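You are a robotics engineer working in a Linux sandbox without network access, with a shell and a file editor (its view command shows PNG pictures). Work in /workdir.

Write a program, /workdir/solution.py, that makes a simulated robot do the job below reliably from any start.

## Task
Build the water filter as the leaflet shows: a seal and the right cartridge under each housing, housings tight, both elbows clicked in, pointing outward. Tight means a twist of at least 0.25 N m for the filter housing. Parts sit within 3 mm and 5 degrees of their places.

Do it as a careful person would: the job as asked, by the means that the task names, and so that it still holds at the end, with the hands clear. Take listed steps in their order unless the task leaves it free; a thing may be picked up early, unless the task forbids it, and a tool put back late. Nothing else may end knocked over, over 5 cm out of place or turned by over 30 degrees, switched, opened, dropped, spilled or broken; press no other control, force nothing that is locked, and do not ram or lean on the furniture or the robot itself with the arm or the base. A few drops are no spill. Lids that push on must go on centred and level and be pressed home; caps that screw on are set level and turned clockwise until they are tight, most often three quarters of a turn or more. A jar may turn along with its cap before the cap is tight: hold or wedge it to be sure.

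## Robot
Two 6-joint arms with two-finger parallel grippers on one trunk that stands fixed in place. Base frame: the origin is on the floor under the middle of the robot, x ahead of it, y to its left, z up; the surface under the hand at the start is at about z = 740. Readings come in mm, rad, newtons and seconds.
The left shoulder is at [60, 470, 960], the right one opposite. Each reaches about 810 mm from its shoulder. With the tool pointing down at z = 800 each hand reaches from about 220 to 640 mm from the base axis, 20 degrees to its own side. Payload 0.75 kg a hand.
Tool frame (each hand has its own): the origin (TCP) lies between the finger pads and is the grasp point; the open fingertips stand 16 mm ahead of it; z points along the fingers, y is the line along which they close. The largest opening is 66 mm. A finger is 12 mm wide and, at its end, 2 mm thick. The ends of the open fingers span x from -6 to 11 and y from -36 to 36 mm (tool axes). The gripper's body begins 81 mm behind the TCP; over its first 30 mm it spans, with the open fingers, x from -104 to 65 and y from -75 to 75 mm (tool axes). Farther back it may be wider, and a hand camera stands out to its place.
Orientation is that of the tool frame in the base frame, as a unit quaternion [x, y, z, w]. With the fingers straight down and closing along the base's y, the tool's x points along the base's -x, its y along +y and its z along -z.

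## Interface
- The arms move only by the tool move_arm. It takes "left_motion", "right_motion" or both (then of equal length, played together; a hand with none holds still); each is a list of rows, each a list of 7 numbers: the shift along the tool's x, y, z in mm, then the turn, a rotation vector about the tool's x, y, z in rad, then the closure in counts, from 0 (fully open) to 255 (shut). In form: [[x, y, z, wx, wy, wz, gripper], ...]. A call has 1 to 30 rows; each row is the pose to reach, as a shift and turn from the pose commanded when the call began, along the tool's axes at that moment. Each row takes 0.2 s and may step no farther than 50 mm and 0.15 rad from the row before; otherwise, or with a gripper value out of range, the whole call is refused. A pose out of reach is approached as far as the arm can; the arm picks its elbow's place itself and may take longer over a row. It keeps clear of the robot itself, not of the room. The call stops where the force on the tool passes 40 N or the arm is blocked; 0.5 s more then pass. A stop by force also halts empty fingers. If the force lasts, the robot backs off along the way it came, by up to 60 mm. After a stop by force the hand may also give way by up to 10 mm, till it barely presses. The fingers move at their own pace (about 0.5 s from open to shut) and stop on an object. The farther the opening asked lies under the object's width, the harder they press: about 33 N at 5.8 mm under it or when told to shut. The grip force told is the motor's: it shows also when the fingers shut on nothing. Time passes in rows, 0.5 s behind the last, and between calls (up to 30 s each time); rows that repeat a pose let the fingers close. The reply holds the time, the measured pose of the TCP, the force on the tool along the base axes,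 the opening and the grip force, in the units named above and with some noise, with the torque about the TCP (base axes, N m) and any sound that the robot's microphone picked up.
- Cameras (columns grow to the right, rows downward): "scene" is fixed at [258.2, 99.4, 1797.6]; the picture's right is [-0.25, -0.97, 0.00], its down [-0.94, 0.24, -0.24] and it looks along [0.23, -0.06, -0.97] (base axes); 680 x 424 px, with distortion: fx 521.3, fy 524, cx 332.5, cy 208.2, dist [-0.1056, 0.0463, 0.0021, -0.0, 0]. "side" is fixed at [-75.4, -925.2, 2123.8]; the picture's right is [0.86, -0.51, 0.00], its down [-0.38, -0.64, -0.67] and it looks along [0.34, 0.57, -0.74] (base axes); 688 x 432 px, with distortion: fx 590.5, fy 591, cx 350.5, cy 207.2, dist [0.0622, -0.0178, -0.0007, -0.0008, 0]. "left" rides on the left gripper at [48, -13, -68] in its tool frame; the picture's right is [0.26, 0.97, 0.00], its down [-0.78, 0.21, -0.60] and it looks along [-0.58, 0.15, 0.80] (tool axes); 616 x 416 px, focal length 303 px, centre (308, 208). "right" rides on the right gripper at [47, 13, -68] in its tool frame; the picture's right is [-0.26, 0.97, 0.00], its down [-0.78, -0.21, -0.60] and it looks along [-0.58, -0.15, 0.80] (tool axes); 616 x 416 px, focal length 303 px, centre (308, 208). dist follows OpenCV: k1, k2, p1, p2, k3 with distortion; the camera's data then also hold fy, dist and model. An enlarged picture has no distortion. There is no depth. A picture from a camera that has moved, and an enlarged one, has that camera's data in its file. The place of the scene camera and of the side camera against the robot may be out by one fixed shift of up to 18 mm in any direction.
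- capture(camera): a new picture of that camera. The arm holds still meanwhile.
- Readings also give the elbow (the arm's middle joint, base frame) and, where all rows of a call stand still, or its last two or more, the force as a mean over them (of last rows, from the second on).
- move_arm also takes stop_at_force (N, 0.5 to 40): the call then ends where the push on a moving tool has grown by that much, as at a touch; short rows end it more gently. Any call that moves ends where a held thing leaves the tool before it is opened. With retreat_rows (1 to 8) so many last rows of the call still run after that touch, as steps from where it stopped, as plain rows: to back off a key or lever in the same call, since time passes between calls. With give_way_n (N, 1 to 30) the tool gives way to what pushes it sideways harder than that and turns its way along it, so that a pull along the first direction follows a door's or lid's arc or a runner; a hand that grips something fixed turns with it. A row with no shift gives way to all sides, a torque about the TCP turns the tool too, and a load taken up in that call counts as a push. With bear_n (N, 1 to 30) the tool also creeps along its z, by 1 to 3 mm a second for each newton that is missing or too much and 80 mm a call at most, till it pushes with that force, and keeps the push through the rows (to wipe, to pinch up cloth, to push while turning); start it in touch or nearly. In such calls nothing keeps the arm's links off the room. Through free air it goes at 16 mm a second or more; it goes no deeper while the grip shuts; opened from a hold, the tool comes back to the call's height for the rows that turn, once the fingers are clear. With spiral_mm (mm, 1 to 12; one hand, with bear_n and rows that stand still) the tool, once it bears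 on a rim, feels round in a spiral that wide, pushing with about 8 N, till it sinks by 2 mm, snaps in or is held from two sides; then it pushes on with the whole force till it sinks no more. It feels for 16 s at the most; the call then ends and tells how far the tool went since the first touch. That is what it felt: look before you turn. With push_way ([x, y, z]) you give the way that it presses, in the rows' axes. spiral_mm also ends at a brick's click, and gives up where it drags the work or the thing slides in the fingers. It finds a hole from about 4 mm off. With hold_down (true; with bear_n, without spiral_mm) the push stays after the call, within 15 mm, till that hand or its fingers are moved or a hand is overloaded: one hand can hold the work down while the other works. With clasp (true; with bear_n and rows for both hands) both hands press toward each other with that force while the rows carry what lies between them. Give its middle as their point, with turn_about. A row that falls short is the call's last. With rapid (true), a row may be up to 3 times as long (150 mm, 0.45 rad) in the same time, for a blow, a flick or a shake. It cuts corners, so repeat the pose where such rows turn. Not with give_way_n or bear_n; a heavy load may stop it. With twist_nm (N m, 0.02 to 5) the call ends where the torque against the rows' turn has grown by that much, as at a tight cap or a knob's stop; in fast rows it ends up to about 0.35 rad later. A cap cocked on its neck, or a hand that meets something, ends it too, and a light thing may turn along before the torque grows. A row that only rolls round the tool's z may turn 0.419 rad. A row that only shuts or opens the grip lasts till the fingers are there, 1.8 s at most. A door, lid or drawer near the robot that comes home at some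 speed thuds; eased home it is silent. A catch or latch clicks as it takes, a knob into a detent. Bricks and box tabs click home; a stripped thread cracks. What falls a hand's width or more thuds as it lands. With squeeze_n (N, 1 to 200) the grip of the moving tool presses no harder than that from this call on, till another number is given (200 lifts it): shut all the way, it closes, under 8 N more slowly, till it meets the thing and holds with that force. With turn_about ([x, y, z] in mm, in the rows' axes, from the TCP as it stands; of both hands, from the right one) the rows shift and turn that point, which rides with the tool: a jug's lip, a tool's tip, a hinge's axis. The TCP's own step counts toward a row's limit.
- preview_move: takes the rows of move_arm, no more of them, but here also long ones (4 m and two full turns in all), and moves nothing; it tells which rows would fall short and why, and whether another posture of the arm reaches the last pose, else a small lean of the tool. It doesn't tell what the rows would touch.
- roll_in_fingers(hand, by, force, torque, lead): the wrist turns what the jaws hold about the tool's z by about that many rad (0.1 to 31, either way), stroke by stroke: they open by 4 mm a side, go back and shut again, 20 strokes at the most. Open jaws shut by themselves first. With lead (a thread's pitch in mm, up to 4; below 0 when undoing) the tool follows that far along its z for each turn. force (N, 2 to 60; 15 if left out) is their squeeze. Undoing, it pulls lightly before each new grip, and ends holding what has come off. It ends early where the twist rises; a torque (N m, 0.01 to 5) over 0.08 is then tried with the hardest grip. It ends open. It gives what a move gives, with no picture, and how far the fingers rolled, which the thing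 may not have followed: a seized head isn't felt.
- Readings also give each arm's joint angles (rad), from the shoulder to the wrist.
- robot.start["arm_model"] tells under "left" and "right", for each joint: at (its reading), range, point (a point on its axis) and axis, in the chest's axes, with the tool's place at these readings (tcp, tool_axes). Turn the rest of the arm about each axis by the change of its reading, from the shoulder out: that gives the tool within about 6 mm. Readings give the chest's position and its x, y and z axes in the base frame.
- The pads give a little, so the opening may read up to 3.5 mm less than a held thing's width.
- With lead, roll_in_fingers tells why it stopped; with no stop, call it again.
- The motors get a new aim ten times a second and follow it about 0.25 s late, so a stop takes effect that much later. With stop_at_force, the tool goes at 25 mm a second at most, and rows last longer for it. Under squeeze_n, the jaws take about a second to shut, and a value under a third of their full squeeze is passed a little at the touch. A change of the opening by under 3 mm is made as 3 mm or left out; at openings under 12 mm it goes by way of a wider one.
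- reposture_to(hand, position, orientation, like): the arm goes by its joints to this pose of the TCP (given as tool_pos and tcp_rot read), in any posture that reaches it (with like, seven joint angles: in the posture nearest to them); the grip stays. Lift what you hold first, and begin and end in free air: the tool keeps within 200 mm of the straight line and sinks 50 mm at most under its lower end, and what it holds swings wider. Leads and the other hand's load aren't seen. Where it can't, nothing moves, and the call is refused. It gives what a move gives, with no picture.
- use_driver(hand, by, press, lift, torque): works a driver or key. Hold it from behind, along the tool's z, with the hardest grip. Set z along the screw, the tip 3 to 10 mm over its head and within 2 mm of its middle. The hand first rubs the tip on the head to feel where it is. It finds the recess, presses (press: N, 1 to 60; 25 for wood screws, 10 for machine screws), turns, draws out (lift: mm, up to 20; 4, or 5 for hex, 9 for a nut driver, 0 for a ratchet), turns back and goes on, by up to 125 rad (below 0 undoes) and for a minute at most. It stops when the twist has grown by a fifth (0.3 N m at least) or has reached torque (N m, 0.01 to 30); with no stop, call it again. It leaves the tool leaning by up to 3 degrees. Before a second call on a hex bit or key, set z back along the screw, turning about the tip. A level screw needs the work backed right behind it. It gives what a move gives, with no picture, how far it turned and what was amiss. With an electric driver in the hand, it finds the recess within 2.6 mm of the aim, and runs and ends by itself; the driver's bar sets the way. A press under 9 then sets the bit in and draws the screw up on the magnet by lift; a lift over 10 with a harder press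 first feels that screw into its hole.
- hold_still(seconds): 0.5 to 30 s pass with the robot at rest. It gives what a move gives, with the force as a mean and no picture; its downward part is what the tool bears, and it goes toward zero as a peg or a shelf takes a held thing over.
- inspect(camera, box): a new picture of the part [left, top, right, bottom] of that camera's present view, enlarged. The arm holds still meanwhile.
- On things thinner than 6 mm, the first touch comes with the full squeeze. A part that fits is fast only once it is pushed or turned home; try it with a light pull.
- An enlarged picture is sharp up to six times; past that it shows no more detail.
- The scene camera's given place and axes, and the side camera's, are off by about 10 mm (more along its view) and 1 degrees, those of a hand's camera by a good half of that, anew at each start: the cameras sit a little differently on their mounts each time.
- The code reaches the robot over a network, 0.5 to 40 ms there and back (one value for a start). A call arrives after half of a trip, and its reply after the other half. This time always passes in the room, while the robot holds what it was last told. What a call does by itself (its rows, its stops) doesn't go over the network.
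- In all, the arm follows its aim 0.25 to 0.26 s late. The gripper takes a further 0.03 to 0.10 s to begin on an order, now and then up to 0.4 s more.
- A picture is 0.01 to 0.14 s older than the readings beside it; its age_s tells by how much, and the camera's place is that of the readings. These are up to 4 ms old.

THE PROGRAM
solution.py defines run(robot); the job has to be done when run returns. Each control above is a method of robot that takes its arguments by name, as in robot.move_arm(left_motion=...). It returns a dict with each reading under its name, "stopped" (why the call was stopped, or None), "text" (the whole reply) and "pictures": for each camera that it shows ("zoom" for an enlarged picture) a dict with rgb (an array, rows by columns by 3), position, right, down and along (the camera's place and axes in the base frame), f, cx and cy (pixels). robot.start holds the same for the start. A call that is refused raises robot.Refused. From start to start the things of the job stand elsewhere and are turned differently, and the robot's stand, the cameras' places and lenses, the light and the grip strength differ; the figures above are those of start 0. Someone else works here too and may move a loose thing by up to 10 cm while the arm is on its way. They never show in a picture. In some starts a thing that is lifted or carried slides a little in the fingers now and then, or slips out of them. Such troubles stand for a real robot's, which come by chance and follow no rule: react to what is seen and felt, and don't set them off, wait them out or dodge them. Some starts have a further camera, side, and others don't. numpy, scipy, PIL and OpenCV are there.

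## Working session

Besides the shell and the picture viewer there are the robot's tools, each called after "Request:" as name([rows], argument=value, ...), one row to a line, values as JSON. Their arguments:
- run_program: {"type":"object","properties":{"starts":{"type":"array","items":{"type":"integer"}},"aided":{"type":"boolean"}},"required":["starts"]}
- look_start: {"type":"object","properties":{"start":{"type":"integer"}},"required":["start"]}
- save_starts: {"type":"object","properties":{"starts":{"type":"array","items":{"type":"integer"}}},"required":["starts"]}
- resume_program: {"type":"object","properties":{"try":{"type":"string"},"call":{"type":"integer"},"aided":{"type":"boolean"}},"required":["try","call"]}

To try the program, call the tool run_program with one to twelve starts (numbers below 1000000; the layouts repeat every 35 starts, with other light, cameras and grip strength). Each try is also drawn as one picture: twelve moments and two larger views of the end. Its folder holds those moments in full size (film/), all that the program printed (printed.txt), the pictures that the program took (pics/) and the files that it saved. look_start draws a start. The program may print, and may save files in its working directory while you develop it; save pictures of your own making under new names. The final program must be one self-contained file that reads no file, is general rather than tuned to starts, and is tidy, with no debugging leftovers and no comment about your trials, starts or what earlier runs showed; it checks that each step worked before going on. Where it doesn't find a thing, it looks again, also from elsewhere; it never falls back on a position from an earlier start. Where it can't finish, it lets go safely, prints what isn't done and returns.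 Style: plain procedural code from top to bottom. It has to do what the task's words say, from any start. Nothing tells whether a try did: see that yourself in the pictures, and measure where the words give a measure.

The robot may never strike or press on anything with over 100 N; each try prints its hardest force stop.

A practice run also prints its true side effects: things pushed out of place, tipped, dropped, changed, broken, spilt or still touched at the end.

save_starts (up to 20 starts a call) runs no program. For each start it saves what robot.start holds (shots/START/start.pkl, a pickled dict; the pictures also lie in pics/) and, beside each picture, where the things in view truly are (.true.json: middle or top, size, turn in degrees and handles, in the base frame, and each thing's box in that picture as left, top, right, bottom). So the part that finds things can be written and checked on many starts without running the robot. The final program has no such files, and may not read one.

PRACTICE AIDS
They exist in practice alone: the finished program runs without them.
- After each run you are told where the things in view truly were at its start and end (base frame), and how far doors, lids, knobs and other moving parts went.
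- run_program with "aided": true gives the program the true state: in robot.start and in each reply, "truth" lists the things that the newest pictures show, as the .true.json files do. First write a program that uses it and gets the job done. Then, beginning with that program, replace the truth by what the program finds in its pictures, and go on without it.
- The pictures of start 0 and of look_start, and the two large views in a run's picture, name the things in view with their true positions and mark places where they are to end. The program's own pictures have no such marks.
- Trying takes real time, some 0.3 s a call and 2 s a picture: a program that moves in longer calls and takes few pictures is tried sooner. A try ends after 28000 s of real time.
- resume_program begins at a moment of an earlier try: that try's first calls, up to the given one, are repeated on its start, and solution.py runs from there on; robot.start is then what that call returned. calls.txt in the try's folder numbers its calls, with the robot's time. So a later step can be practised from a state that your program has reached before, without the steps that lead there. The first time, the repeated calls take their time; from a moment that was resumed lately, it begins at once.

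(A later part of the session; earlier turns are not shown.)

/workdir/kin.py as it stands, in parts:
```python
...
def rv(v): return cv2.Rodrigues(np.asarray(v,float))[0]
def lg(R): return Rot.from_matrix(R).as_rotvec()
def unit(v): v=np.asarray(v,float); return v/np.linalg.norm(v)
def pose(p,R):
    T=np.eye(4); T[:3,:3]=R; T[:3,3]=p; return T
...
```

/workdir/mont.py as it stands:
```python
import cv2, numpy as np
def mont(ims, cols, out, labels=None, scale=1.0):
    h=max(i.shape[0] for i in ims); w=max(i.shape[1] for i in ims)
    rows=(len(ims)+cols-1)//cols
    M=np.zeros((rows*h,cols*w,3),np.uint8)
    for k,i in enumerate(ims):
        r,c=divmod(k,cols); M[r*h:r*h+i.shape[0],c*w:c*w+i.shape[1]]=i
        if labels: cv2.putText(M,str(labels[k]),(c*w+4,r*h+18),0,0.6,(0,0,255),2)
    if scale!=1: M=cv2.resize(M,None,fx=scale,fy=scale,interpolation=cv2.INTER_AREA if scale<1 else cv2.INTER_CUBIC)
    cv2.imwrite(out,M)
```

Request:
run_program(starts=[0,6])

```text
start 0: the program ran to its end; ended at 210 s after 115 calls; force stops 0; side effects: none; picture: runs/005_start0/film.png
truly, at the start (base frame, mm): seal ring middle [608.0, -218.0, 760.0], turned -101.0 degrees; sediment cartridge middle [345.0, 411.0, 791.0], turned 98.0 degrees; seal ring middle [590.0, -307.0, 760.0], turned -101.0 degrees; carbon cartridge middle [299.0, 122.0, 791.0], turned 134.0 degrees; seal ring middle [661.0, -274.0, 760.0], turned -101.0 degrees; softener cartridge middle [462.0, 309.0, 791.0], turned 166.0 degrees; filter housing middle [585.0, 73.0, 769.0], turned 110.0 degrees; filter housing middle [566.0, 261.0, 811.0], turned -72.0 degrees; filter housing middle [584.0, 397.0, 769.0], turned -106.0 degrees; red elbow middle [475.0, -287.0, 749.0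], turned -68.0 degrees; blue elbow middle [454.0, -206.0, 750.0], turned 124.0 degrees; parts board middle [625.0, -300.0, 750.0], turned -101.0 degrees; leaflet middle [754.0, 63.0, 873.0], turned -88.0 degrees
truly, at the end (base frame, mm): seal ring middle [608.0, -218.0, 760.0], turned -101.0 degrees; sediment cartridge middle [345.0, 411.0, 791.0], turned 98.0 degrees; seal ring middle [590.0, -307.0, 760.0], turned -101.0 degrees; carbon cartridge middle [299.0, 122.0, 791.0], turned 134.0 degrees; seal ring middle [661.0, -274.0, 760.0], turned -101.0 degrees; softener cartridge middle [462.0, 309.0, 791.0], turned 166.0 degrees; filter housing middle [585.0, 73.0, 769.0], turned 110.0 degrees; filter housing middle [566.0, 261.0, 811.0], turned -72.0 degrees; filter housing middle [584.0, 397.0, 769.0], turned -106.0 degrees; red elbow middle [475.0, -287.0, 749.0], turned -68.0 degrees; blue elbow middle [454.0, -206.0, 750.0], turned 124.0 degrees
6  4 -6]
left [ 0.96  0.36  1.47 -0.32  0.61  2.71] [  1 -10  12   0   6  -2]
left [ 0.61  0.26  1.66  0.19  0.58 -2.18] [  2  17 -10   8   8  -1]
left [ 0.64  0.43  0.95  0.15  1.55 -0.63] [ -8 -12  17   6  -6  -8]
left [ 1.07  0.31  1.17 -0.04  1.63  0.7 ] [-1 13 -1 -5 -8 -4]
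left [ 1.01 -0.16  2.17 -0.78  0.41 -1.45] [ 0  5 -5  7  1  1]
left [ 1.07  0.77  0.94 -0.6   1.12  2.94] [-3 -3  6 -1  0 -4]
left [ 0.81  0.22  1.29 -0.03  1.34 -0.77] [ 3 12 -2  3 -3  1]
left [ 1.12 -0.01  1.99 -0.23  0.56  0.62] [-4  5  0 -4  0  2]
left [ 1.44  0.22  1.61 -0.58  1.07  2.21] [ -2 -12  18  -6  -2  -2]
left [1.02 0.19 1.58 0.06 1.02 0.7 ] [  5  10  15 -10  -1  10]
left [0.71 0.32 1.64 0.37 0.78 1.17] [  2  -6 -14  -1   9   1]
left [ 1.26  0.6   0.76 -0.32  1.47  1.35] [ 6 -3  5 -3  2 -1]
left [ 0.67  0.32  1.3   0.15  1.02 -2.74] [ 1 17 -5  7  2  0]
left [ 1.26 -0.23  2.22 -0.63  0.39  2.77] [ -2  10  -5 -33   4  26]
left [ 0.33 -0.33  2.18  0.32  0.58 -2.27] [ -2   6  14  23  -1 -14]
right [ 0.52  0.5   0.85  0.15  1.65 -2.23] [-2  4 -8 -6 13 10]
right [ 0.86 -0.72  2.45  0.37  0.54  0.66] [  8   5  -5 -27  -6  12]
right [ 1.63  0.06  2.27 -1.36  1.08  0.2 ] [ -3   2  15 -14  14  19]
right [ 1.21  0.09  1.51 -0.18  1.39  1.  ] [ 15   1  11 -18   4   5]
right [ 1.23 -0.29  1.89 -0.31  1.39 -0.01] [  5   4   3 -13   2  20]
right [ 1.51 -0.05  1.93 -0.84  1.23 -0.2 ] [  4   2   2 -14   9  19]
right [ 0.98  0.8   0.61 -0.02  1.68  1.32] [  4  10 -17 -16  17  -7]
right [ 0.42 -0.67  2.5   0.64  0.98 -0.05] [ 5 -2 -3 -4 -5  1]
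right [ 1.33  0.79  0.59 -0.36  1.63  1.42] [  6  11  -4 -13   7  -6]
right [ 0.89  0.23  1.41 -0.02  1.31  0.22] [  9  15  -6 -14   6  12]
right [-0.1  -0.03  2.19  1.21  1.23  0.19] [ 2 11 -5  2  4 -4]
right [ 0.73  0.06  1.74  0.22  0.75 -2.68] [ -1  -8  10 -14  -1  19]
right [ 0.82 -0.1   2.27  0.58  0.45 -0.09] [ -3   8  -5 -22  -3   9]
right [ 1.3  -0.21  1.88 -0.33  0.91  2.06] [  3  10  20 -23  -5  11]
right [ 0.67 -0.01  1.87 -0.21  0.8  -1.46] [  4  -9  11 -13  -4  14]
right [ 1.12 -0.13  1.93 -0.58  0.74 -1.53] [  4  16  -3 -23   7  23]
right [ 0.92  0.22  1.56  0.03  0.98 -0.07] [  8  -5  13 -15  -1  -2]
right [ 0.34  0.21  1.44  0.28  1.28 -1.77] [ 3  1 13 -4 -4  9]
right [ 0.86  0.11  1.58 -0.06  1.3  -0.47] [  4  22 -15 -13   2   1]
right [ 1.31  0.74  0.86 -0.59  1.36  2.04] [  1   5   5 -11   3  -5]
right [ 0.93  0.21  1.84 -0.39  0.66  0.58] [  8  14  -5 -22   5  21]
right [ 0.87  0.42  1.2  -0.24  1.    2.89] [ 7 -5  8 -8  5 -5]

start 6: the program ran to its end; ended at 168 s after 104 calls; force stops 0; side effects: none; picture: runs/005_start6/film.png
truly, at the start (base frame, mm): seal ring middle [541.0, -270.0, 760.0], turned -88.0 degrees; sediment cartridge middle [523.0, 384.0, 791.0], turned -27.0 degrees; seal ring middle [544.0, -360.0, 760.0], turned -88.0 degrees; carbon cartridge middle [501.0, 268.0, 791.0], turned 171.0 degrees; seal ring middle [605.0, -313.0, 760.0], turned -88.0 degrees; softener cartridge middle [446.0, 336.0, 791.0], turned -139.0 degrees; filter housing middle [677.0, 181.0, 811.0], turned -57.0 degrees; filter housing middle [577.0, 220.0, 811.0], turned -99.0 degrees; filter housing middle [677.0, 397.0, 811.0], turned -97.0 degrees; red elbow middle [314.0, -362.0, 749.0], turned 97.0 degrees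; blue elbow middle [410.0, -432.0, 749.0], turned 149.0 degrees; parts board middle [576.0, -346.0, 750.0], turned -88.0 degrees
truly, at the end (base frame, mm): seal ring middle [541.0, -270.0, 760.0], turned -88.0 degrees; sediment cartridge middle [523.0, 384.0, 791.0], turned -27.0 degrees; seal ring middle [544.0, -360.0, 760.0], turned -88.0 degrees; carbon cartridge middle [501.0, 268.0, 791.0], turned 171.0 degrees; seal ring middle [605.0, -313.0, 760.0], turned -88.0 degrees; softener cartridge middle [446.0, 336.0, 791.0], turned -139.0 degrees; filter housing middle [677.0, 181.0, 811.0], turned -57.0 degrees; filter housing middle [577.0, 220.0, 811.0], turned -99.0 degrees; filter housing middle [677.0, 397.0, 811.0], turned -97.0 degrees; red elbow middle [314.0, -362.0, 749.0], turned 97.0 degrees; blue elbow middle [410.0, -432.0, 749.0], turned 149.0 degrees
t [0.92 0.2  1.65 0.02 0.87 1.08] [  1   5  20 -26  -1   5]
left [ 0.76  0.26  1.49 -0.26  0.94 -1.53] [ 10   6  13 -24   4  13]
left [ 1.19 -0.07  2.07 -0.55  0.93  0.36] [ -4  23   1 -14   4   4]
left [ 0.98 -0.21  2.07 -0.11  0.97  0.22] [ 11  22   7 -25   1  14]
left [ 0.5   0.12  1.86  0.3   0.76 -1.73] [  7   0  13 -32   1  25]
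left [ 0.69  0.11  1.43  0.23  1.31 -0.11] [  3  14  18 -22  -2  -3]
left [ 1.34 -0.76  2.74 -1.25  0.59 -0.35] [ -5  11   2 -18  12  13]
left [ 1.28  0.6   1.05 -0.36  1.39  1.89] [  8  12  23 -21   0  -5]
left [ 0.86 -0.05  1.88 -0.12  1.01 -0.09] [ 10  24  -4 -23   6  13]
left [ 0.97 -0.17  2.12 -0.01  0.56  1.62] [ -2  18   3 -36   2  15]
left [ 1.53  0.42  1.39 -0.77  1.29  1.9 ] [  4  11  31 -15  -2   7]
left [ 0.94 -0.1   1.86 -0.03  1.    0.28] [ 12  18   6 -29  -2  19]
left [ 1.17  0.52  1.03 -0.38  1.25  1.35] [ -2   2  37 -13  -9  -3]
left [ 0.55  0.27  1.47  0.16  1.25 -1.06] [  6  21   1 -21   2  13]
left [ 0.95 -0.13  2.23 -0.97  0.42 -0.87] [ -4  18   3 -29  10  13]
right [ 1.08 -0.01  1.72 -0.05  0.82  1.61] [-2 -7 12 -8  8  2]
right [ 1.07 -0.11  2.07 -0.    0.54  1.54] [  2   8  -9 -20  12  16]
right [ 1.1   0.34  1.21 -0.44  1.24 -1.15] [-1  0  6 -5  6  8]
right [ 1.02 -0.25  2.74 -2.36  0.53  1.4 ] [ -1   5 -10  10   3 -16]
right [ 0.93 -0.34  1.91 -0.3   1.27 -0.72] [ 4  1 14 -1 -2  4]
right [ 1.24  0.4   1.06 -0.37  1.43  2.46] [ 1 -1  9 -6  0 -2]
right [ 0.99 -0.15  1.86 -0.17  0.7   2.37] [  8  11  -2 -16  -3  16]
right [ 1.22 -0.07  1.91 -0.61  0.97 -0.77] [ 0 -6 -4 -5  2 10]
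right [ 1.09 -0.01  1.96 -0.38  0.9   0.23] [ 5 -4 -8 -5  5  0]
right [ 1.27 -0.89  2.38 -0.53  1.1   0.07] [ 13  -6   5 -17  -2  22]
right [ 1.25 -0.04  1.6  -0.3   1.4   0.33] [ 12  -4  16 -12  -3   0]
right [ 1.4  -0.25  2.3  -0.92  0.94  0.06] [  0   6  -1 -13   3  17]
right [ 1.42  0.32  1.17 -0.39  1.53  1.4 ] [  1  -1  12 -12   2  -4]
right [ 0.   -0.03  2.21  1.13  1.07 -1.34] [ 5  7 -6 -1  2  9]
right [ 1.17  0.37  1.38 -0.44  1.21 -0.64] [ 1 -1  8 -3  3  3]
right [ 1.06 -0.17  2.39 -1.06  0.47  0.42] [  8   9  -4 -20  11  18]
right [ 1.3  -0.27  1.89 -0.25  1.07  1.44] [  5   3  19 -15  -4   4]
right [ 1.05 -0.    1.75 -0.21  0.96  0.36] [ 5 -6 12 -6  3  5]
right [ 1.12  0.17  1.66 -0.5   1.06 -0.74] [-2 -6 13 -7 -2 12]
right [ 0.5   0.52  1.06  0.16  1.44 -2.05] [-2 -3  8 -1 -1  6]
right [ 1.08  0.04  1.57 -0.01  1.19  0.18] [  5  15 -10  -9   5  -1]
right [ 0.91  0.01  1.97 -0.13  0.46  1.78] [  6  11  -6 -11   4   9]
```

```bash
cd /workdir; ls runs
```

```text
003_start0
004_start0
005_start0
005_start6
```

```bash
cd /workdir; cat > t2.py <<'E'
from kin import *
from mont import *
st,log=pickle.load(open('runs/005_start0/log.pkl','rb'))
ims=[list(l[1]['pictures'].values())[0]['rgb'][:,:,::-1] for l in log]
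mont(ims[1:5],2,'v/a.png')
mont(ims[5:17],3,'v/b.png')
E
python3 t2.py
```

```text
(no output)
```

View /workdir/v/a.png

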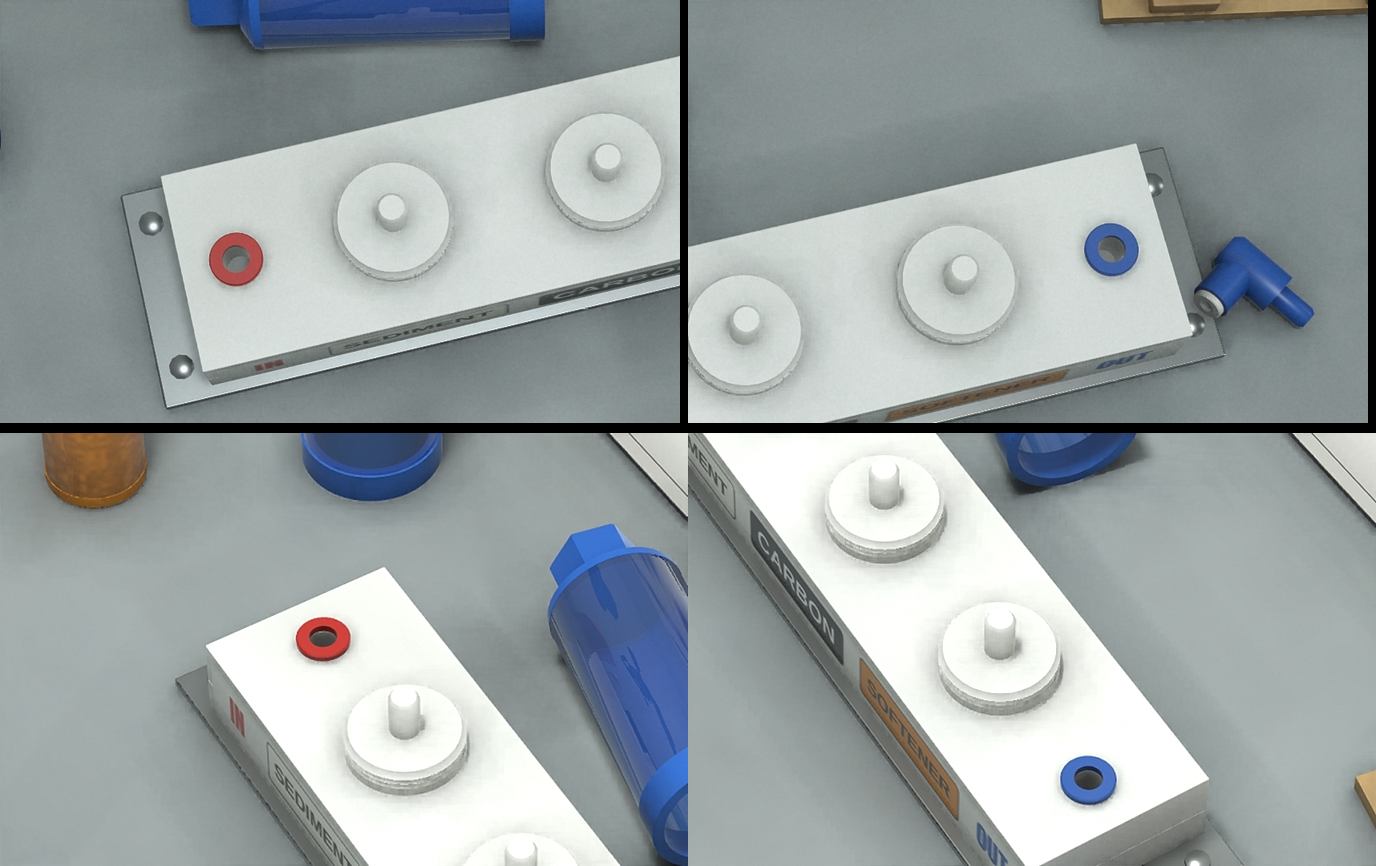

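View /workdir/v/b.png

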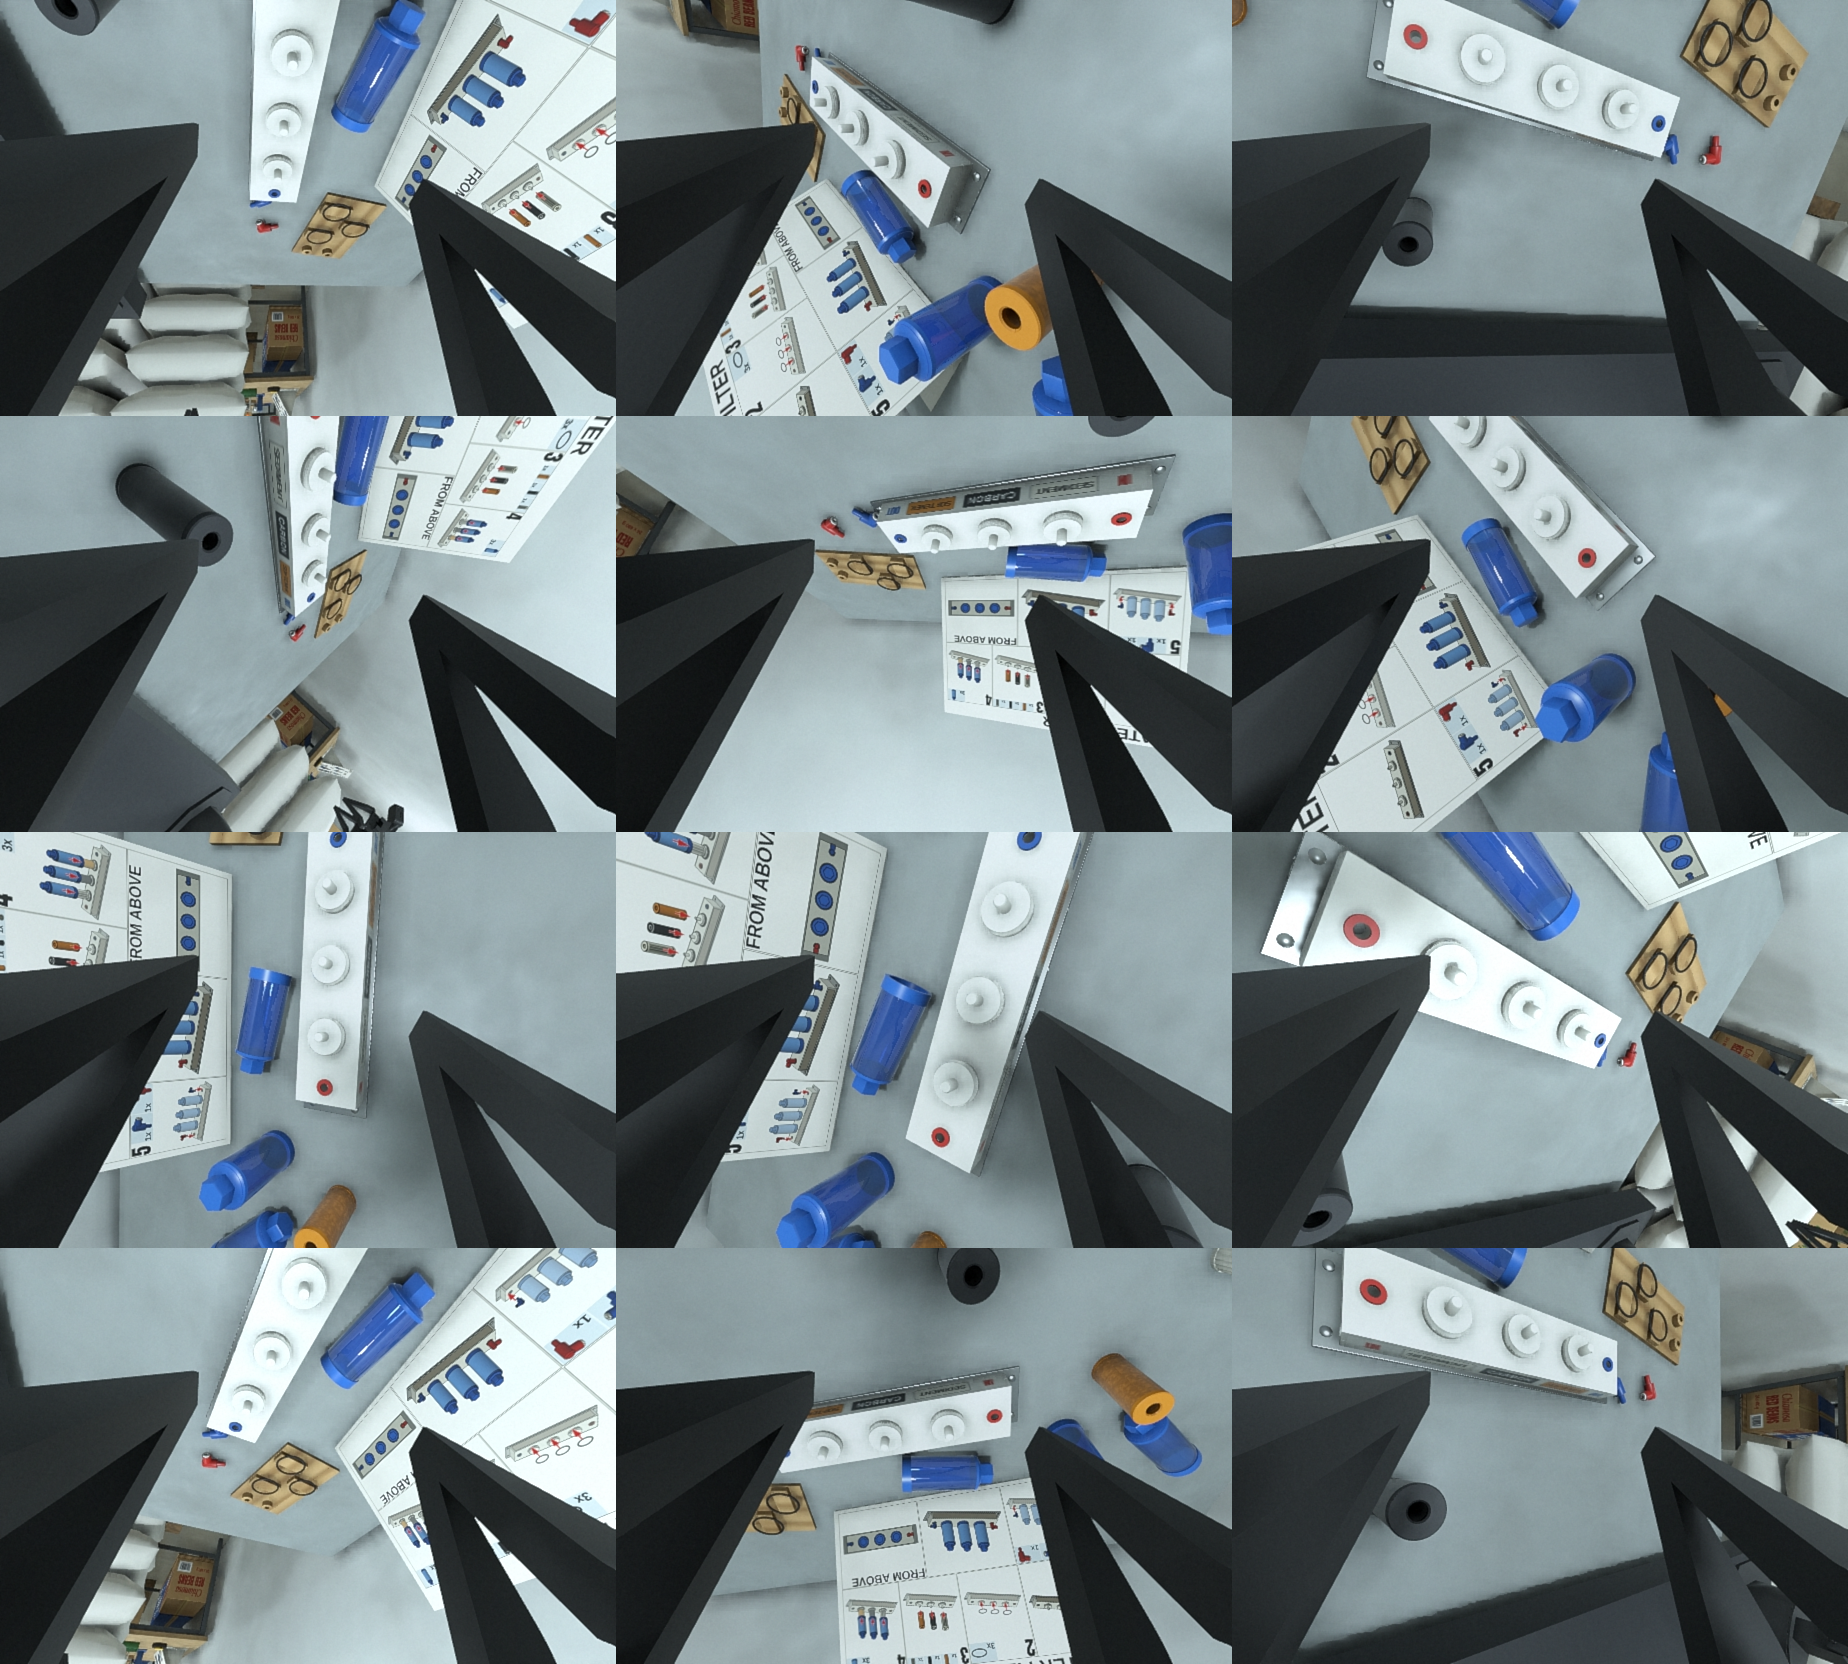

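```bash
cd /workdir; cat > t3.py <<'E'
from kin import *
np.set_printoptions(precision=1,suppress=True,linewidth=200)
st,log=pickle.load(open('runs/005_start0/log.pkl','rb'))
P=[list(l[1]['pictures'].values())[0] for l in log]
def ray(p,u,v): return unit(p['along']+p['right']*(u-p['cx'])/p['f']+p['down']*(v-p['cy'])/p['f'])
def bp(p,u,v,z): d=ray(p,u,v); return p['position']+d*(z-p['position'][2])/d[2]
for z in (778,):
  print('corners',bp(P[1],161.5,176.5,z),bp(P[1],201.5,370,z),bp(P[2],449,144,z),bp(P[2],502,336,z))
  print('ports',bp(P[1],236,259,z+2),bp(P[2],423,249,z+2), 'dia',np.linalg.norm(bp(P[1],209,259,z+2)-bp(P[1],263,259,z+2)),np.linalg.norm(bp(P[1],222.5,259,z+2)-bp(P[1],249.5,259,z+2)))
  print('boss',bp(P[1],393,217,z+12),bp(P[1],604,167,z+12),bp(P[2],57,330,z+12),bp(P[2],270,280,z+12),np.linalg.norm(bp(P[1],337,217,z+12)-bp(P[1],449,217,z+12)))
  print('plate',bp(P[1],121,196,742),bp(P[1],167,407,742),bp(P[2],475,148,742),bp(P[2],537,354,742))
print(P[1]['f'],P[3]['f'])
E
python3 t3.py
```

```text
corners [512.7 184.8 778. ] [435.2 186.2 778. ] [ 507.5 -148.7  778. ] [ 429.6 -146.4  778. ]
ports [473.4 163.8 780. ] [ 469.3 -126.6  780. ] dia 20.725807054139324 10.362903527069662
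boss [472.4 101.6 790. ] [471.4  18.6 790. ] [471.1  17.8 790. ] [469.9 -65.  790. ] 42.72754661621808
plate [517.8 205.2 742. ] [430.5 205.6 742. ] [ 512.1 -167.1  742. ] [ 425.3 -166.3  742. ]
2694.2 4726.3
```

```bash
cd /workdir; cat > vis.py <<'E'
from kin import *
def view(p):
    U,_,V=np.linalg.svd(np.array([p['right'],p['down'],p['along']]).T)
    return dict(T=pose(p['position'],U@V),f=np.array([p['f'],p.get('fy',p['f'])]),c=np.array([p['cx'],p['cy']])-0.5,dist=p.get('dist'),rgb=p['rgb'].astype(np.float32))
def inv(T): return pose(-T[:3,:3].T@T[:3,3],T[:3,:3].T)
def app(T,X): return np.asarray(X,float)@T[:3,:3].T+T[:3,3]
def pix(v,Xc):
    x=Xc[...,:2]/np.maximum(Xc[...,2:],1.0)
    if v['dist'] is not None:
        k1,k2,p1,p2,k3=v['dist']; a,b=x[...,0],x[...,1]; r=a*a+b*b; g=1+r*(k1+r*(k2+r*k3))
        x=np.stack([a*g+2*p1*a*b+p2*(r+2*a*a),b*g+p1*(r+2*b*b)+2*p2*a*b],-1)
    return x*v['f']+v['c']
def project(v,X): return pix(v,app(inv(v['T']),X))
def ray(v,u):
    x=(np.asarray(u,float)-v['c'])/v['f']
    if v['dist'] is not None:
        x=cv2.undistortPoints(x.reshape(-1,1,2),np.eye(3),np.array(v['dist'],float)).reshape(x.shape)
    d=np.concatenate([x,np.ones(x.shape[:-1]+(1,))],-1)@v['T'][:3,:3].T
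    return d/np.linalg.norm(d,axis=-1,keepdims=True)
def at_height(v,u,z):
    d=ray(v,u); C=v['T'][:3,3]
    return C+d*(z-C[2])/d[...,2:]
def twist(x): return pose(x[:3],rv(x[3:]))
# samples: point, tangent, direction toward the low side of the channel
def circle(c,r,n,sign=1):
    a=(np.arange(n)+.5)*2*np.pi/n; o=np.stack([np.cos(a),np.sin(a),0*a],1)
    return np.stack([c+r*o,np.stack([-o[:,1],o[:,0],0*a],1),sign*o],1)
def segment(a,b,out,n):
    a,b=np.array(a,float),np.array(b,float); t=(np.arange(n)[:,None]+.5)/n
    return np.stack([a+(b-a)*t,np.tile(unit(b-a),(n,1)),np.tile(out,(n,1))],1)
def sample(img,u):
    s=u.shape[:-1]
    return cv2.remap(img,u.reshape(s[0],-1,2).astype(np.float32),None,cv2.INTER_LINEAR,borderMode=cv2.BORDER_REPLICATE).reshape(s+img.shape[2:])
def lines(v,M,S):
    P=app(M,S[:,0]); u=pix(v,P)
    t=pix(v,P+0.1*S[:,1]@M[:3,:3].T)-u; o=pix(v,P+0.1*S[:,2]@M[:3,:3].T)-u
    n=np.stack([t[:,1],-t[:,0]],1); n/=np.linalg.norm(n,axis=1,keepdims=True)+1e-12
    n*=np.sign((n*o).sum(1))[:,None]
    h,w=v['rgb'].shape[:2]
    ok=(P[:,2]>10)&(u[:,0]>3)&(u[:,1]>3)&(u[:,0]<w-4)&(u[:,1]<h-4)
    return u,n,ok
def edge_offsets(ch,u,n,sig,floor):
    L=int(2.5*sig+3); s=np.arange(-L,L+.01,0.5)
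    pr=sample(ch,u[:,None]+n[:,None]*s[None,:,None])
    g=np.maximum(pr[:,:-2]-pr[:,2:],0); s=s[1:-1]
    w=g**2/(1+g/(4*floor))*np.exp(-s**2/(2*sig**2))
    k=w.argmax(1); near=np.abs(s[None]-s[k][:,None])<=1.6
    g2=g**2*near
    d=(g2*s).sum(1)/(g2.sum(1)+1e-12)
    st=g[np.arange(len(k)),k]
    return d,st**2/(st**2+floor**2)
def draw(v,M,S,col=(0,255,0),im=None,z=1):
    if im is None: im=cv2.resize(np.ascontiguousarray(v['rgb'][:,:,::-1]).astype(np.uint8),None,fx=z,fy=z,interpolation=cv2.INTER_CUBIC)
    u,n,ok=lines(v,M,S)
    for p in u[ok]: cv2.circle(im,tuple(np.round(((p+.5)*z-.5)*16).astype(int)),12,col,-1,cv2.LINE_AA,4)
    return im
def white(rgb): return cv2.GaussianBlur(np.log(rgb.min(2)+25),(0,0),0.7)
def manifold(g):
    L,W,PY,PR,PI,PZ,BY,BR,BZ,SR,SZ=g
    S=[segment([s*W,-L,0],[s*W,L,0],[s,0,0],70) for s in(-1,1)]+[segment([-W,s*L,0],[W,s*L,0],[0,s,0],24) for s in(-1,1)]
    for s in(-1,1): S+=[circle([0,s*PY,PZ],PR,20,-1)]
    for s in(-1,0,1): S+=[circle([0,s*BY,BZ],BR,30)]+[circle([0,s*BY,SZ],SR,10)]
    return np.concatenate(S)
def fit(v,ch,S,M,sigs,floor=0.04,mask=None,prior=(20,20,20,.1,.1,.1)):
    M0=M.copy(); tot=np.zeros(6); pr=1/np.array(prior)**2
    for sig in sigs:
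        u,n,ok=lines(v,M,S)
        if mask is not None: ok&=sample(mask,u[:,None])[:,0]<0.1
        Sx,u,n=S[ok],u[ok],n[ok]
        d,w=edge_offsets(ch,u,n,sig,floor)
        J=np.stack([((pix(v,app(M@twist(e*h),Sx[:,0]))-u)*n).sum(1)/h for e,h in zip(np.eye(6),[.01]*3+[1e-4]*3)],1)
        x=np.zeros(6)
        for _ in range(6):
            r=d-J@x; ww=w/(1+(r/(0.35*sig))**2)**2
            H=J.T@(J*ww[:,None])/(0.5*sig)**2+np.diag(pr)
            x=np.linalg.solve(H,J.T@(ww*d)/(0.5*sig)**2-pr*tot)
        M=M@twist(x); tot+=x
    return M,dict(r=d-J@x,w=ww,ok=ok,J=J,u=u,n=n,d=d,H=H)
def shift_search(v,ch,S,M,R=50,mask=None,blur=1.5):
    u,n,ok=lines(v,M,S); u,n=u[ok][::2],n[ok][::2]
    c=cv2.GaussianBlur(ch,(0,0),blur); G=np.dstack([cv2.Sobel(c,cv2.CV_32F,1,0),cv2.Sobel(c,cv2.CV_32F,0,1)])/8
    if mask is not None: G*=(1-mask)[...,None]
    G/=np.linalg.norm(G,axis=2,keepdims=True)+0.02
    G=np.pad(G,((R,R),(R,R),(0,0))); sc=np.zeros((2*R+1,2*R+1),np.float32)
    for (x,y),nn in zip(np.round(u).astype(int),n):
        a=-G[y:y+2*R+1,x:x+2*R+1]@nn.astype(np.float32); sc+=np.maximum(a,0)**3
    k=np.array(np.unravel_index(sc.argmax(),sc.shape))[::-1]-R
    c0=u.mean(0); a=unit(np.r_[(c0-v['c'])/v['f'],1]); b=unit(np.r_[(c0+k-v['c'])/v['f'],1])
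    return pose([0,0,0],rv(np.cross(a,b)))@M,sc.max()/len(u)
E
cat > t4.py <<'E'
from vis import *
from mont import *
np.set_printoptions(precision=2,suppress=True,linewidth=200)
g=np.array([170,40,148,10.5,5,2,85,21.8,12,5,30.])
Man=pose([471,18,775],rv([0,0,-0.014]))
st,log=pickle.load(open('runs/005_start0/log.pkl','rb'))
V=[view(list(l[1]['pictures'].values())[0]) for l in log]
ims=[];F=[]
for k,v in enumerate(V):
    if k<5: continue
    ch=white(v['rgb']); mask=cv2.dilate((v['rgb'].max(2)<62).astype(np.float32),np.ones((7,7)))
    S=manifold(g); M0=inv(v['T'])@Man
    M,sc=shift_search(v,ch,S,M0,mask=mask)
    M,info=fit(v,ch,S,M,[12,10,8,6,4,3,2,1.5,1.2,1.2],mask=mask)
    E=inv(v['T'])@Man@inv(M)
    print(k,round(sc,2),E[:3,3],np.degrees(lg(E[:3,:3])),(np.abs(info['r'])<1).mean().round(2),len(info['r']))
    ims.append(draw(v,M,S)); F.append((k,M))
mont(ims[:12],3,'v/a.png')
E
python3 t4.py
```

```text
5 0.23 [ -2.18 -17.01  -4.51] [ 2.77 -1.45  5.17] 0.95 288
6 0.2 [19.92  3.41 -0.82] [ 3.31 -0.51  6.5 ] 0.88 338
7 0.18 [-12.47  -0.64   1.01] [ 1.66 -3.83  4.23] 0.99 332
8 0.18 [ 4.71 -8.79 -6.01] [-1.15 -1.9   5.83] 0.82 284
9 0.17 [18.94 -2.11 -3.9 ] [-1.34 -3.04  5.02] 0.89 338
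10 0.16 [19.2   5.42  7.66] [0.22 0.04 6.95] 0.95 257
11 0.14 [ 8.41 14.46 10.13] [-0.94 -2.86  5.66] 0.99 308
12 0.13 [ 7.73 14.41  8.39] [-0.12 -3.77  5.14] 0.99 303
13 0.17 [-11.45  -0.24   2.82] [ 0.45 -4.79  5.16] 0.93 332
14 0.22 [  4.06 -16.73  -4.54] [ 2.07 -0.53  5.41] 0.99 282
15 0.14 [ 22.6  -10.5    5.95] [-1.71 -0.78  5.03] 0.97 267
16 0.17 [-10.8    2.99  -0.79] [ 0.62 -2.92  6.11] 0.97 332
17 0.17 [ 7.55 15.93 10.56] [ 0.64 -4.88  3.  ] 0.98 247
18 0.23 [  3.04 -16.99  -5.77] [ 1.82 -1.55  5.28] 0.97 275
19 0.16 [16.64 -6.7  -6.23] [-0.06 -3.33  5.94] 0.89 340
20 0.18 [18.62 12.87  6.69] [-0.55 -4.57  3.43] 0.91 307
21 0.13 [23.06 -6.49  0.8 ] [-0.79 -2.08  6.1 ] 0.9 294
22 0.13 [22.45  4.81  9.74] [-0.97 -2.56  6.56] 0.98 228
23 0.18 [23.09 -0.08  2.59] [-2.07 -2.23  3.82] 0.99 337
24 0.14 [-13.13   6.16   9.67] [ 0.45 -4.74  3.91] 0.97 303
25 0.17 [10.76 17.2   4.16] [ 0.84 -3.81  5.29] 0.91 339
26 0.2 [-7.82 -9.4  -0.79] [-0.03 -5.01  4.85] 0.91 346
27 0.17 [ 2.36  8.72 23.92] [-2.08 -2.1   0.86] 0.94 317
28 0.2 [ 13.61 -16.03   6.67] [ 0.53 -1.94  3.46] 0.88 300
29 0.24 [ 3.28 14.42 16.48] [2.64 0.49 3.93] 0.87 260
30 0.25 [25.48 -3.29  2.48] [ 2.93 -1.76  2.2 ] 0.89 243
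31 0.23 [19.09  9.41 13.12] [1.58 0.74 3.64] 0.87 334
32 0.2 [ 9.12 15.4  15.05] [1.58 0.68 3.94] 0.86 273
33 0.23 [13.13 -8.27 -1.84] [ 2.89 -1.36  1.3 ] 0.97 288
34 0.2 [ 20.8  -13.27   9.86] [ 0.43 -0.49  3.91] 0.82 261
35 0.25 [19.92 -6.53  1.08] [ 2.68 -2.21  1.01] 0.88 252
36 0.17 [20.51 -1.24  7.59] [1.56 0.06 3.44] 0.96 279
37 0.26 [ -1.01 -11.87  10.68] [1.04 0.83 3.69] 0.91 314
38 0.16 [-6.05  5.79 18.47] [-0.65 -2.77  2.78] 0.99 293
39 0.19 [21.27 -8.22 10.78] [ 0.15 -1.98  3.89] 0.86 264
40 0.31 [ 10.41 -15.01   2.06] [ 0.93 -3.7   1.95] 0.92 314
41 0.17 [10.13 13.2  19.85] [-0.87 -1.23  3.76] 0.95 348
42 0.15 [-0.43  8.28 19.44] [-0.9  -1.25  3.82] 0.94 270
43 0.16 [20.25  1.49 12.29] [ 0.78 -0.63  3.81] 0.98 311
44 0.18 [12.74  9.1  22.68] [-2.01 -1.46  2.31] 0.94 348
45 0.16 [18.37  7.91 14.91] [0.09 0.57 3.8 ] 0.97 333
46 0.36 [  9.68 -11.63  -2.  ] [ 1.33 -3.45  0.57] 0.91 275
47 0.1 [20.82 -3.85  5.36] [ 1.38 -2.18  3.25] 0.92 226
48 0.24 [-8.9  -6.98  7.09] [-0.91 -3.26  1.75] 0.88 269
```

View /workdir/v/a.png

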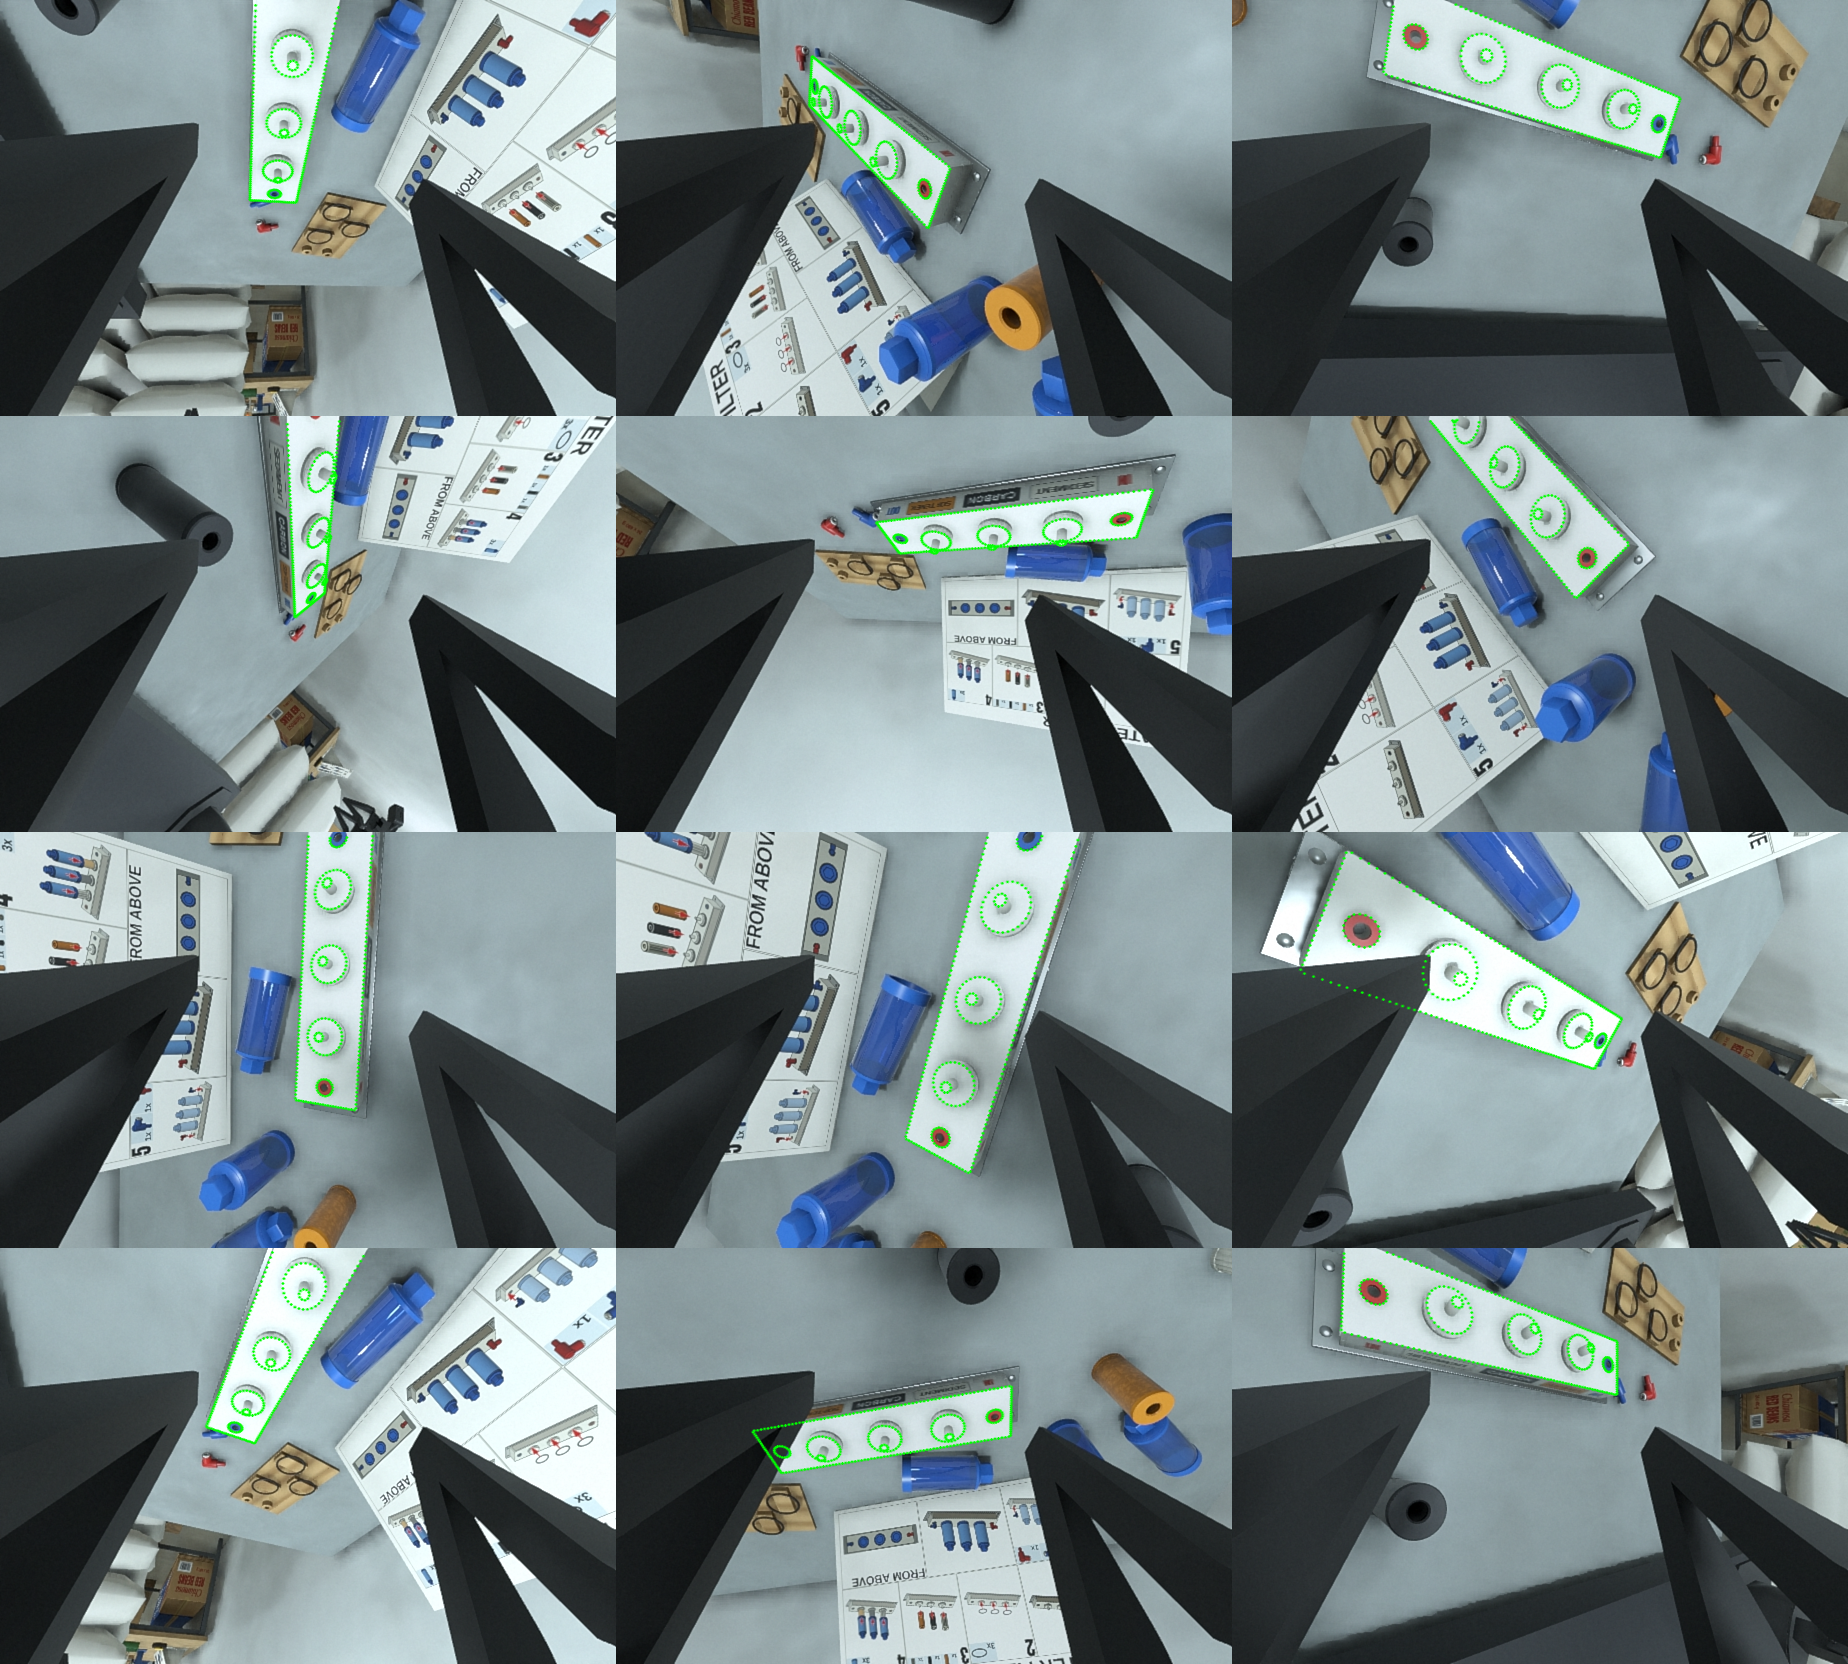

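```bash
cd /workdir; cat > t5.py <<'E'
from vis import *
from scipy.optimize import least_squares
np.set_printoptions(precision=2,suppress=True,linewidth=200)
g=np.array([170,40,148,10.5,5,2,85,21.8,12,5,30.])
D=[]
for run,Man in(('005_start0',pose([471,18,775],rv([0,0,-0.014]))),('005_start6',None)):
  st,log=pickle.load(open(f'runs/{run}/log.pkl','rb'))
  V=[view(list(l[1]['pictures'].values())[0]) for l in log]
  if Man is None:
    v=V[0]; rgb=v['rgb']
    a,b=at_height(v,[319,236.],777),at_height(v,[421,202.],777); d=a-b
    Man=pose((a+b)/2-[0,0,2],rv([0,0,np.arctan2(-d[0],d[1])])); print(Man[:3,3])
  for k,v in enumerate(V):
    ch=white(v['rgb']); mask=cv2.dilate((v['rgb'].max(2)<62).astype(np.float32),np.ones((7,7)))
    S=manifold(g); M0=inv(v['T'])@Man
    M,sc=shift_search(v,ch,S,M0,mask=mask,R=50 if k>4 else 120)
    M,info=fit(v,ch,S,M,[12,10,8,6,4,3,2,1.5,1.2,1.2],mask=mask)
    if (np.abs(info['r'])<1).mean()>0.7 or 0<k<5: D.append([run,k,v,ch,mask,M,log[k],st,Man])
    else: print('bad',run,k)
free=[1,2,3,5,6,7,8,9,10]
for it in range(8):
    S=manifold(g); H=np.zeros((len(free),)*2); b=np.zeros(len(free)); rs=[]
    for d in D:
        run,k,v,ch,mask,M=d[:6]
        if k==0: continue
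        M,i=fit(v,ch,S,M,[3,2,1.5] if k>4 else [6,4,3],mask=mask,prior=(99,99,99,1,1,1)); d[5]=M
        G=np.stack([((pix(v,app(M,manifold(g+0.01*np.eye(len(g))[j])[i['ok'],0]))-i['u'])*i['n']).sum(1)/.01 for j in free],1)
        w=i['w']*(1 if k>4 else 0.3); J=i['J']; A=np.linalg.inv(J.T@(J*w[:,None])+1e-6*np.eye(6)); G=G-J@(A@(J.T@(G*w[:,None])))
        H+=G.T@(G*w[:,None]); b+=G.T@(w*i['r']); rs.append(np.sqrt((w*i['r']**2).sum()/w.sum()))
    g[free]+=np.linalg.solve(H,b); print(g,np.median(rs))
pickle.dump((g,[[d[0],d[1],d[2]['T'],d[5],d[6][2:] if d[1]>4 else None,d[6][0],{k:v for k,v in d[7].items() if k!='pictures'},d[8]] for d in D]),open('cal1.pkl','wb'))
E
python3 t5.py
```

```text
[486.82  19.14 775.  ]
bad 005_start6 22
[170.    40.1  147.93  10.45   5.     1.7   84.91  21.59  12.25   4.96  30.07] 0.17769329712337106
[170.    40.14 147.89  10.41   5.     1.53  84.88  21.53  12.34   4.94  30.09] 0.15705383031172793
[170.    40.15 147.87  10.39   5.     1.44  84.87  21.51  12.36   4.93  30.08] 0.14848637290144395
[170.    40.16 147.86  10.37   5.     1.39  84.87  21.51  12.36   4.92  30.07] 0.146858890738854
[170.    40.16 147.85  10.35   5.     1.36  84.87  21.5   12.36   4.92  30.06] 0.14525364326041734
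[170.    40.16 147.85  10.35   5.     1.35  84.87  21.5   12.37   4.91  30.05] 0.14448452924389846
[170.    40.16 147.85  10.34   5.     1.35  84.87  21.5   12.37   4.91  30.05] 0.14503827036408246
[170.    40.16 147.85  10.34   5.     1.34  84.87  21.5   12.37   4.91  30.05] 0.14494618073164495
```

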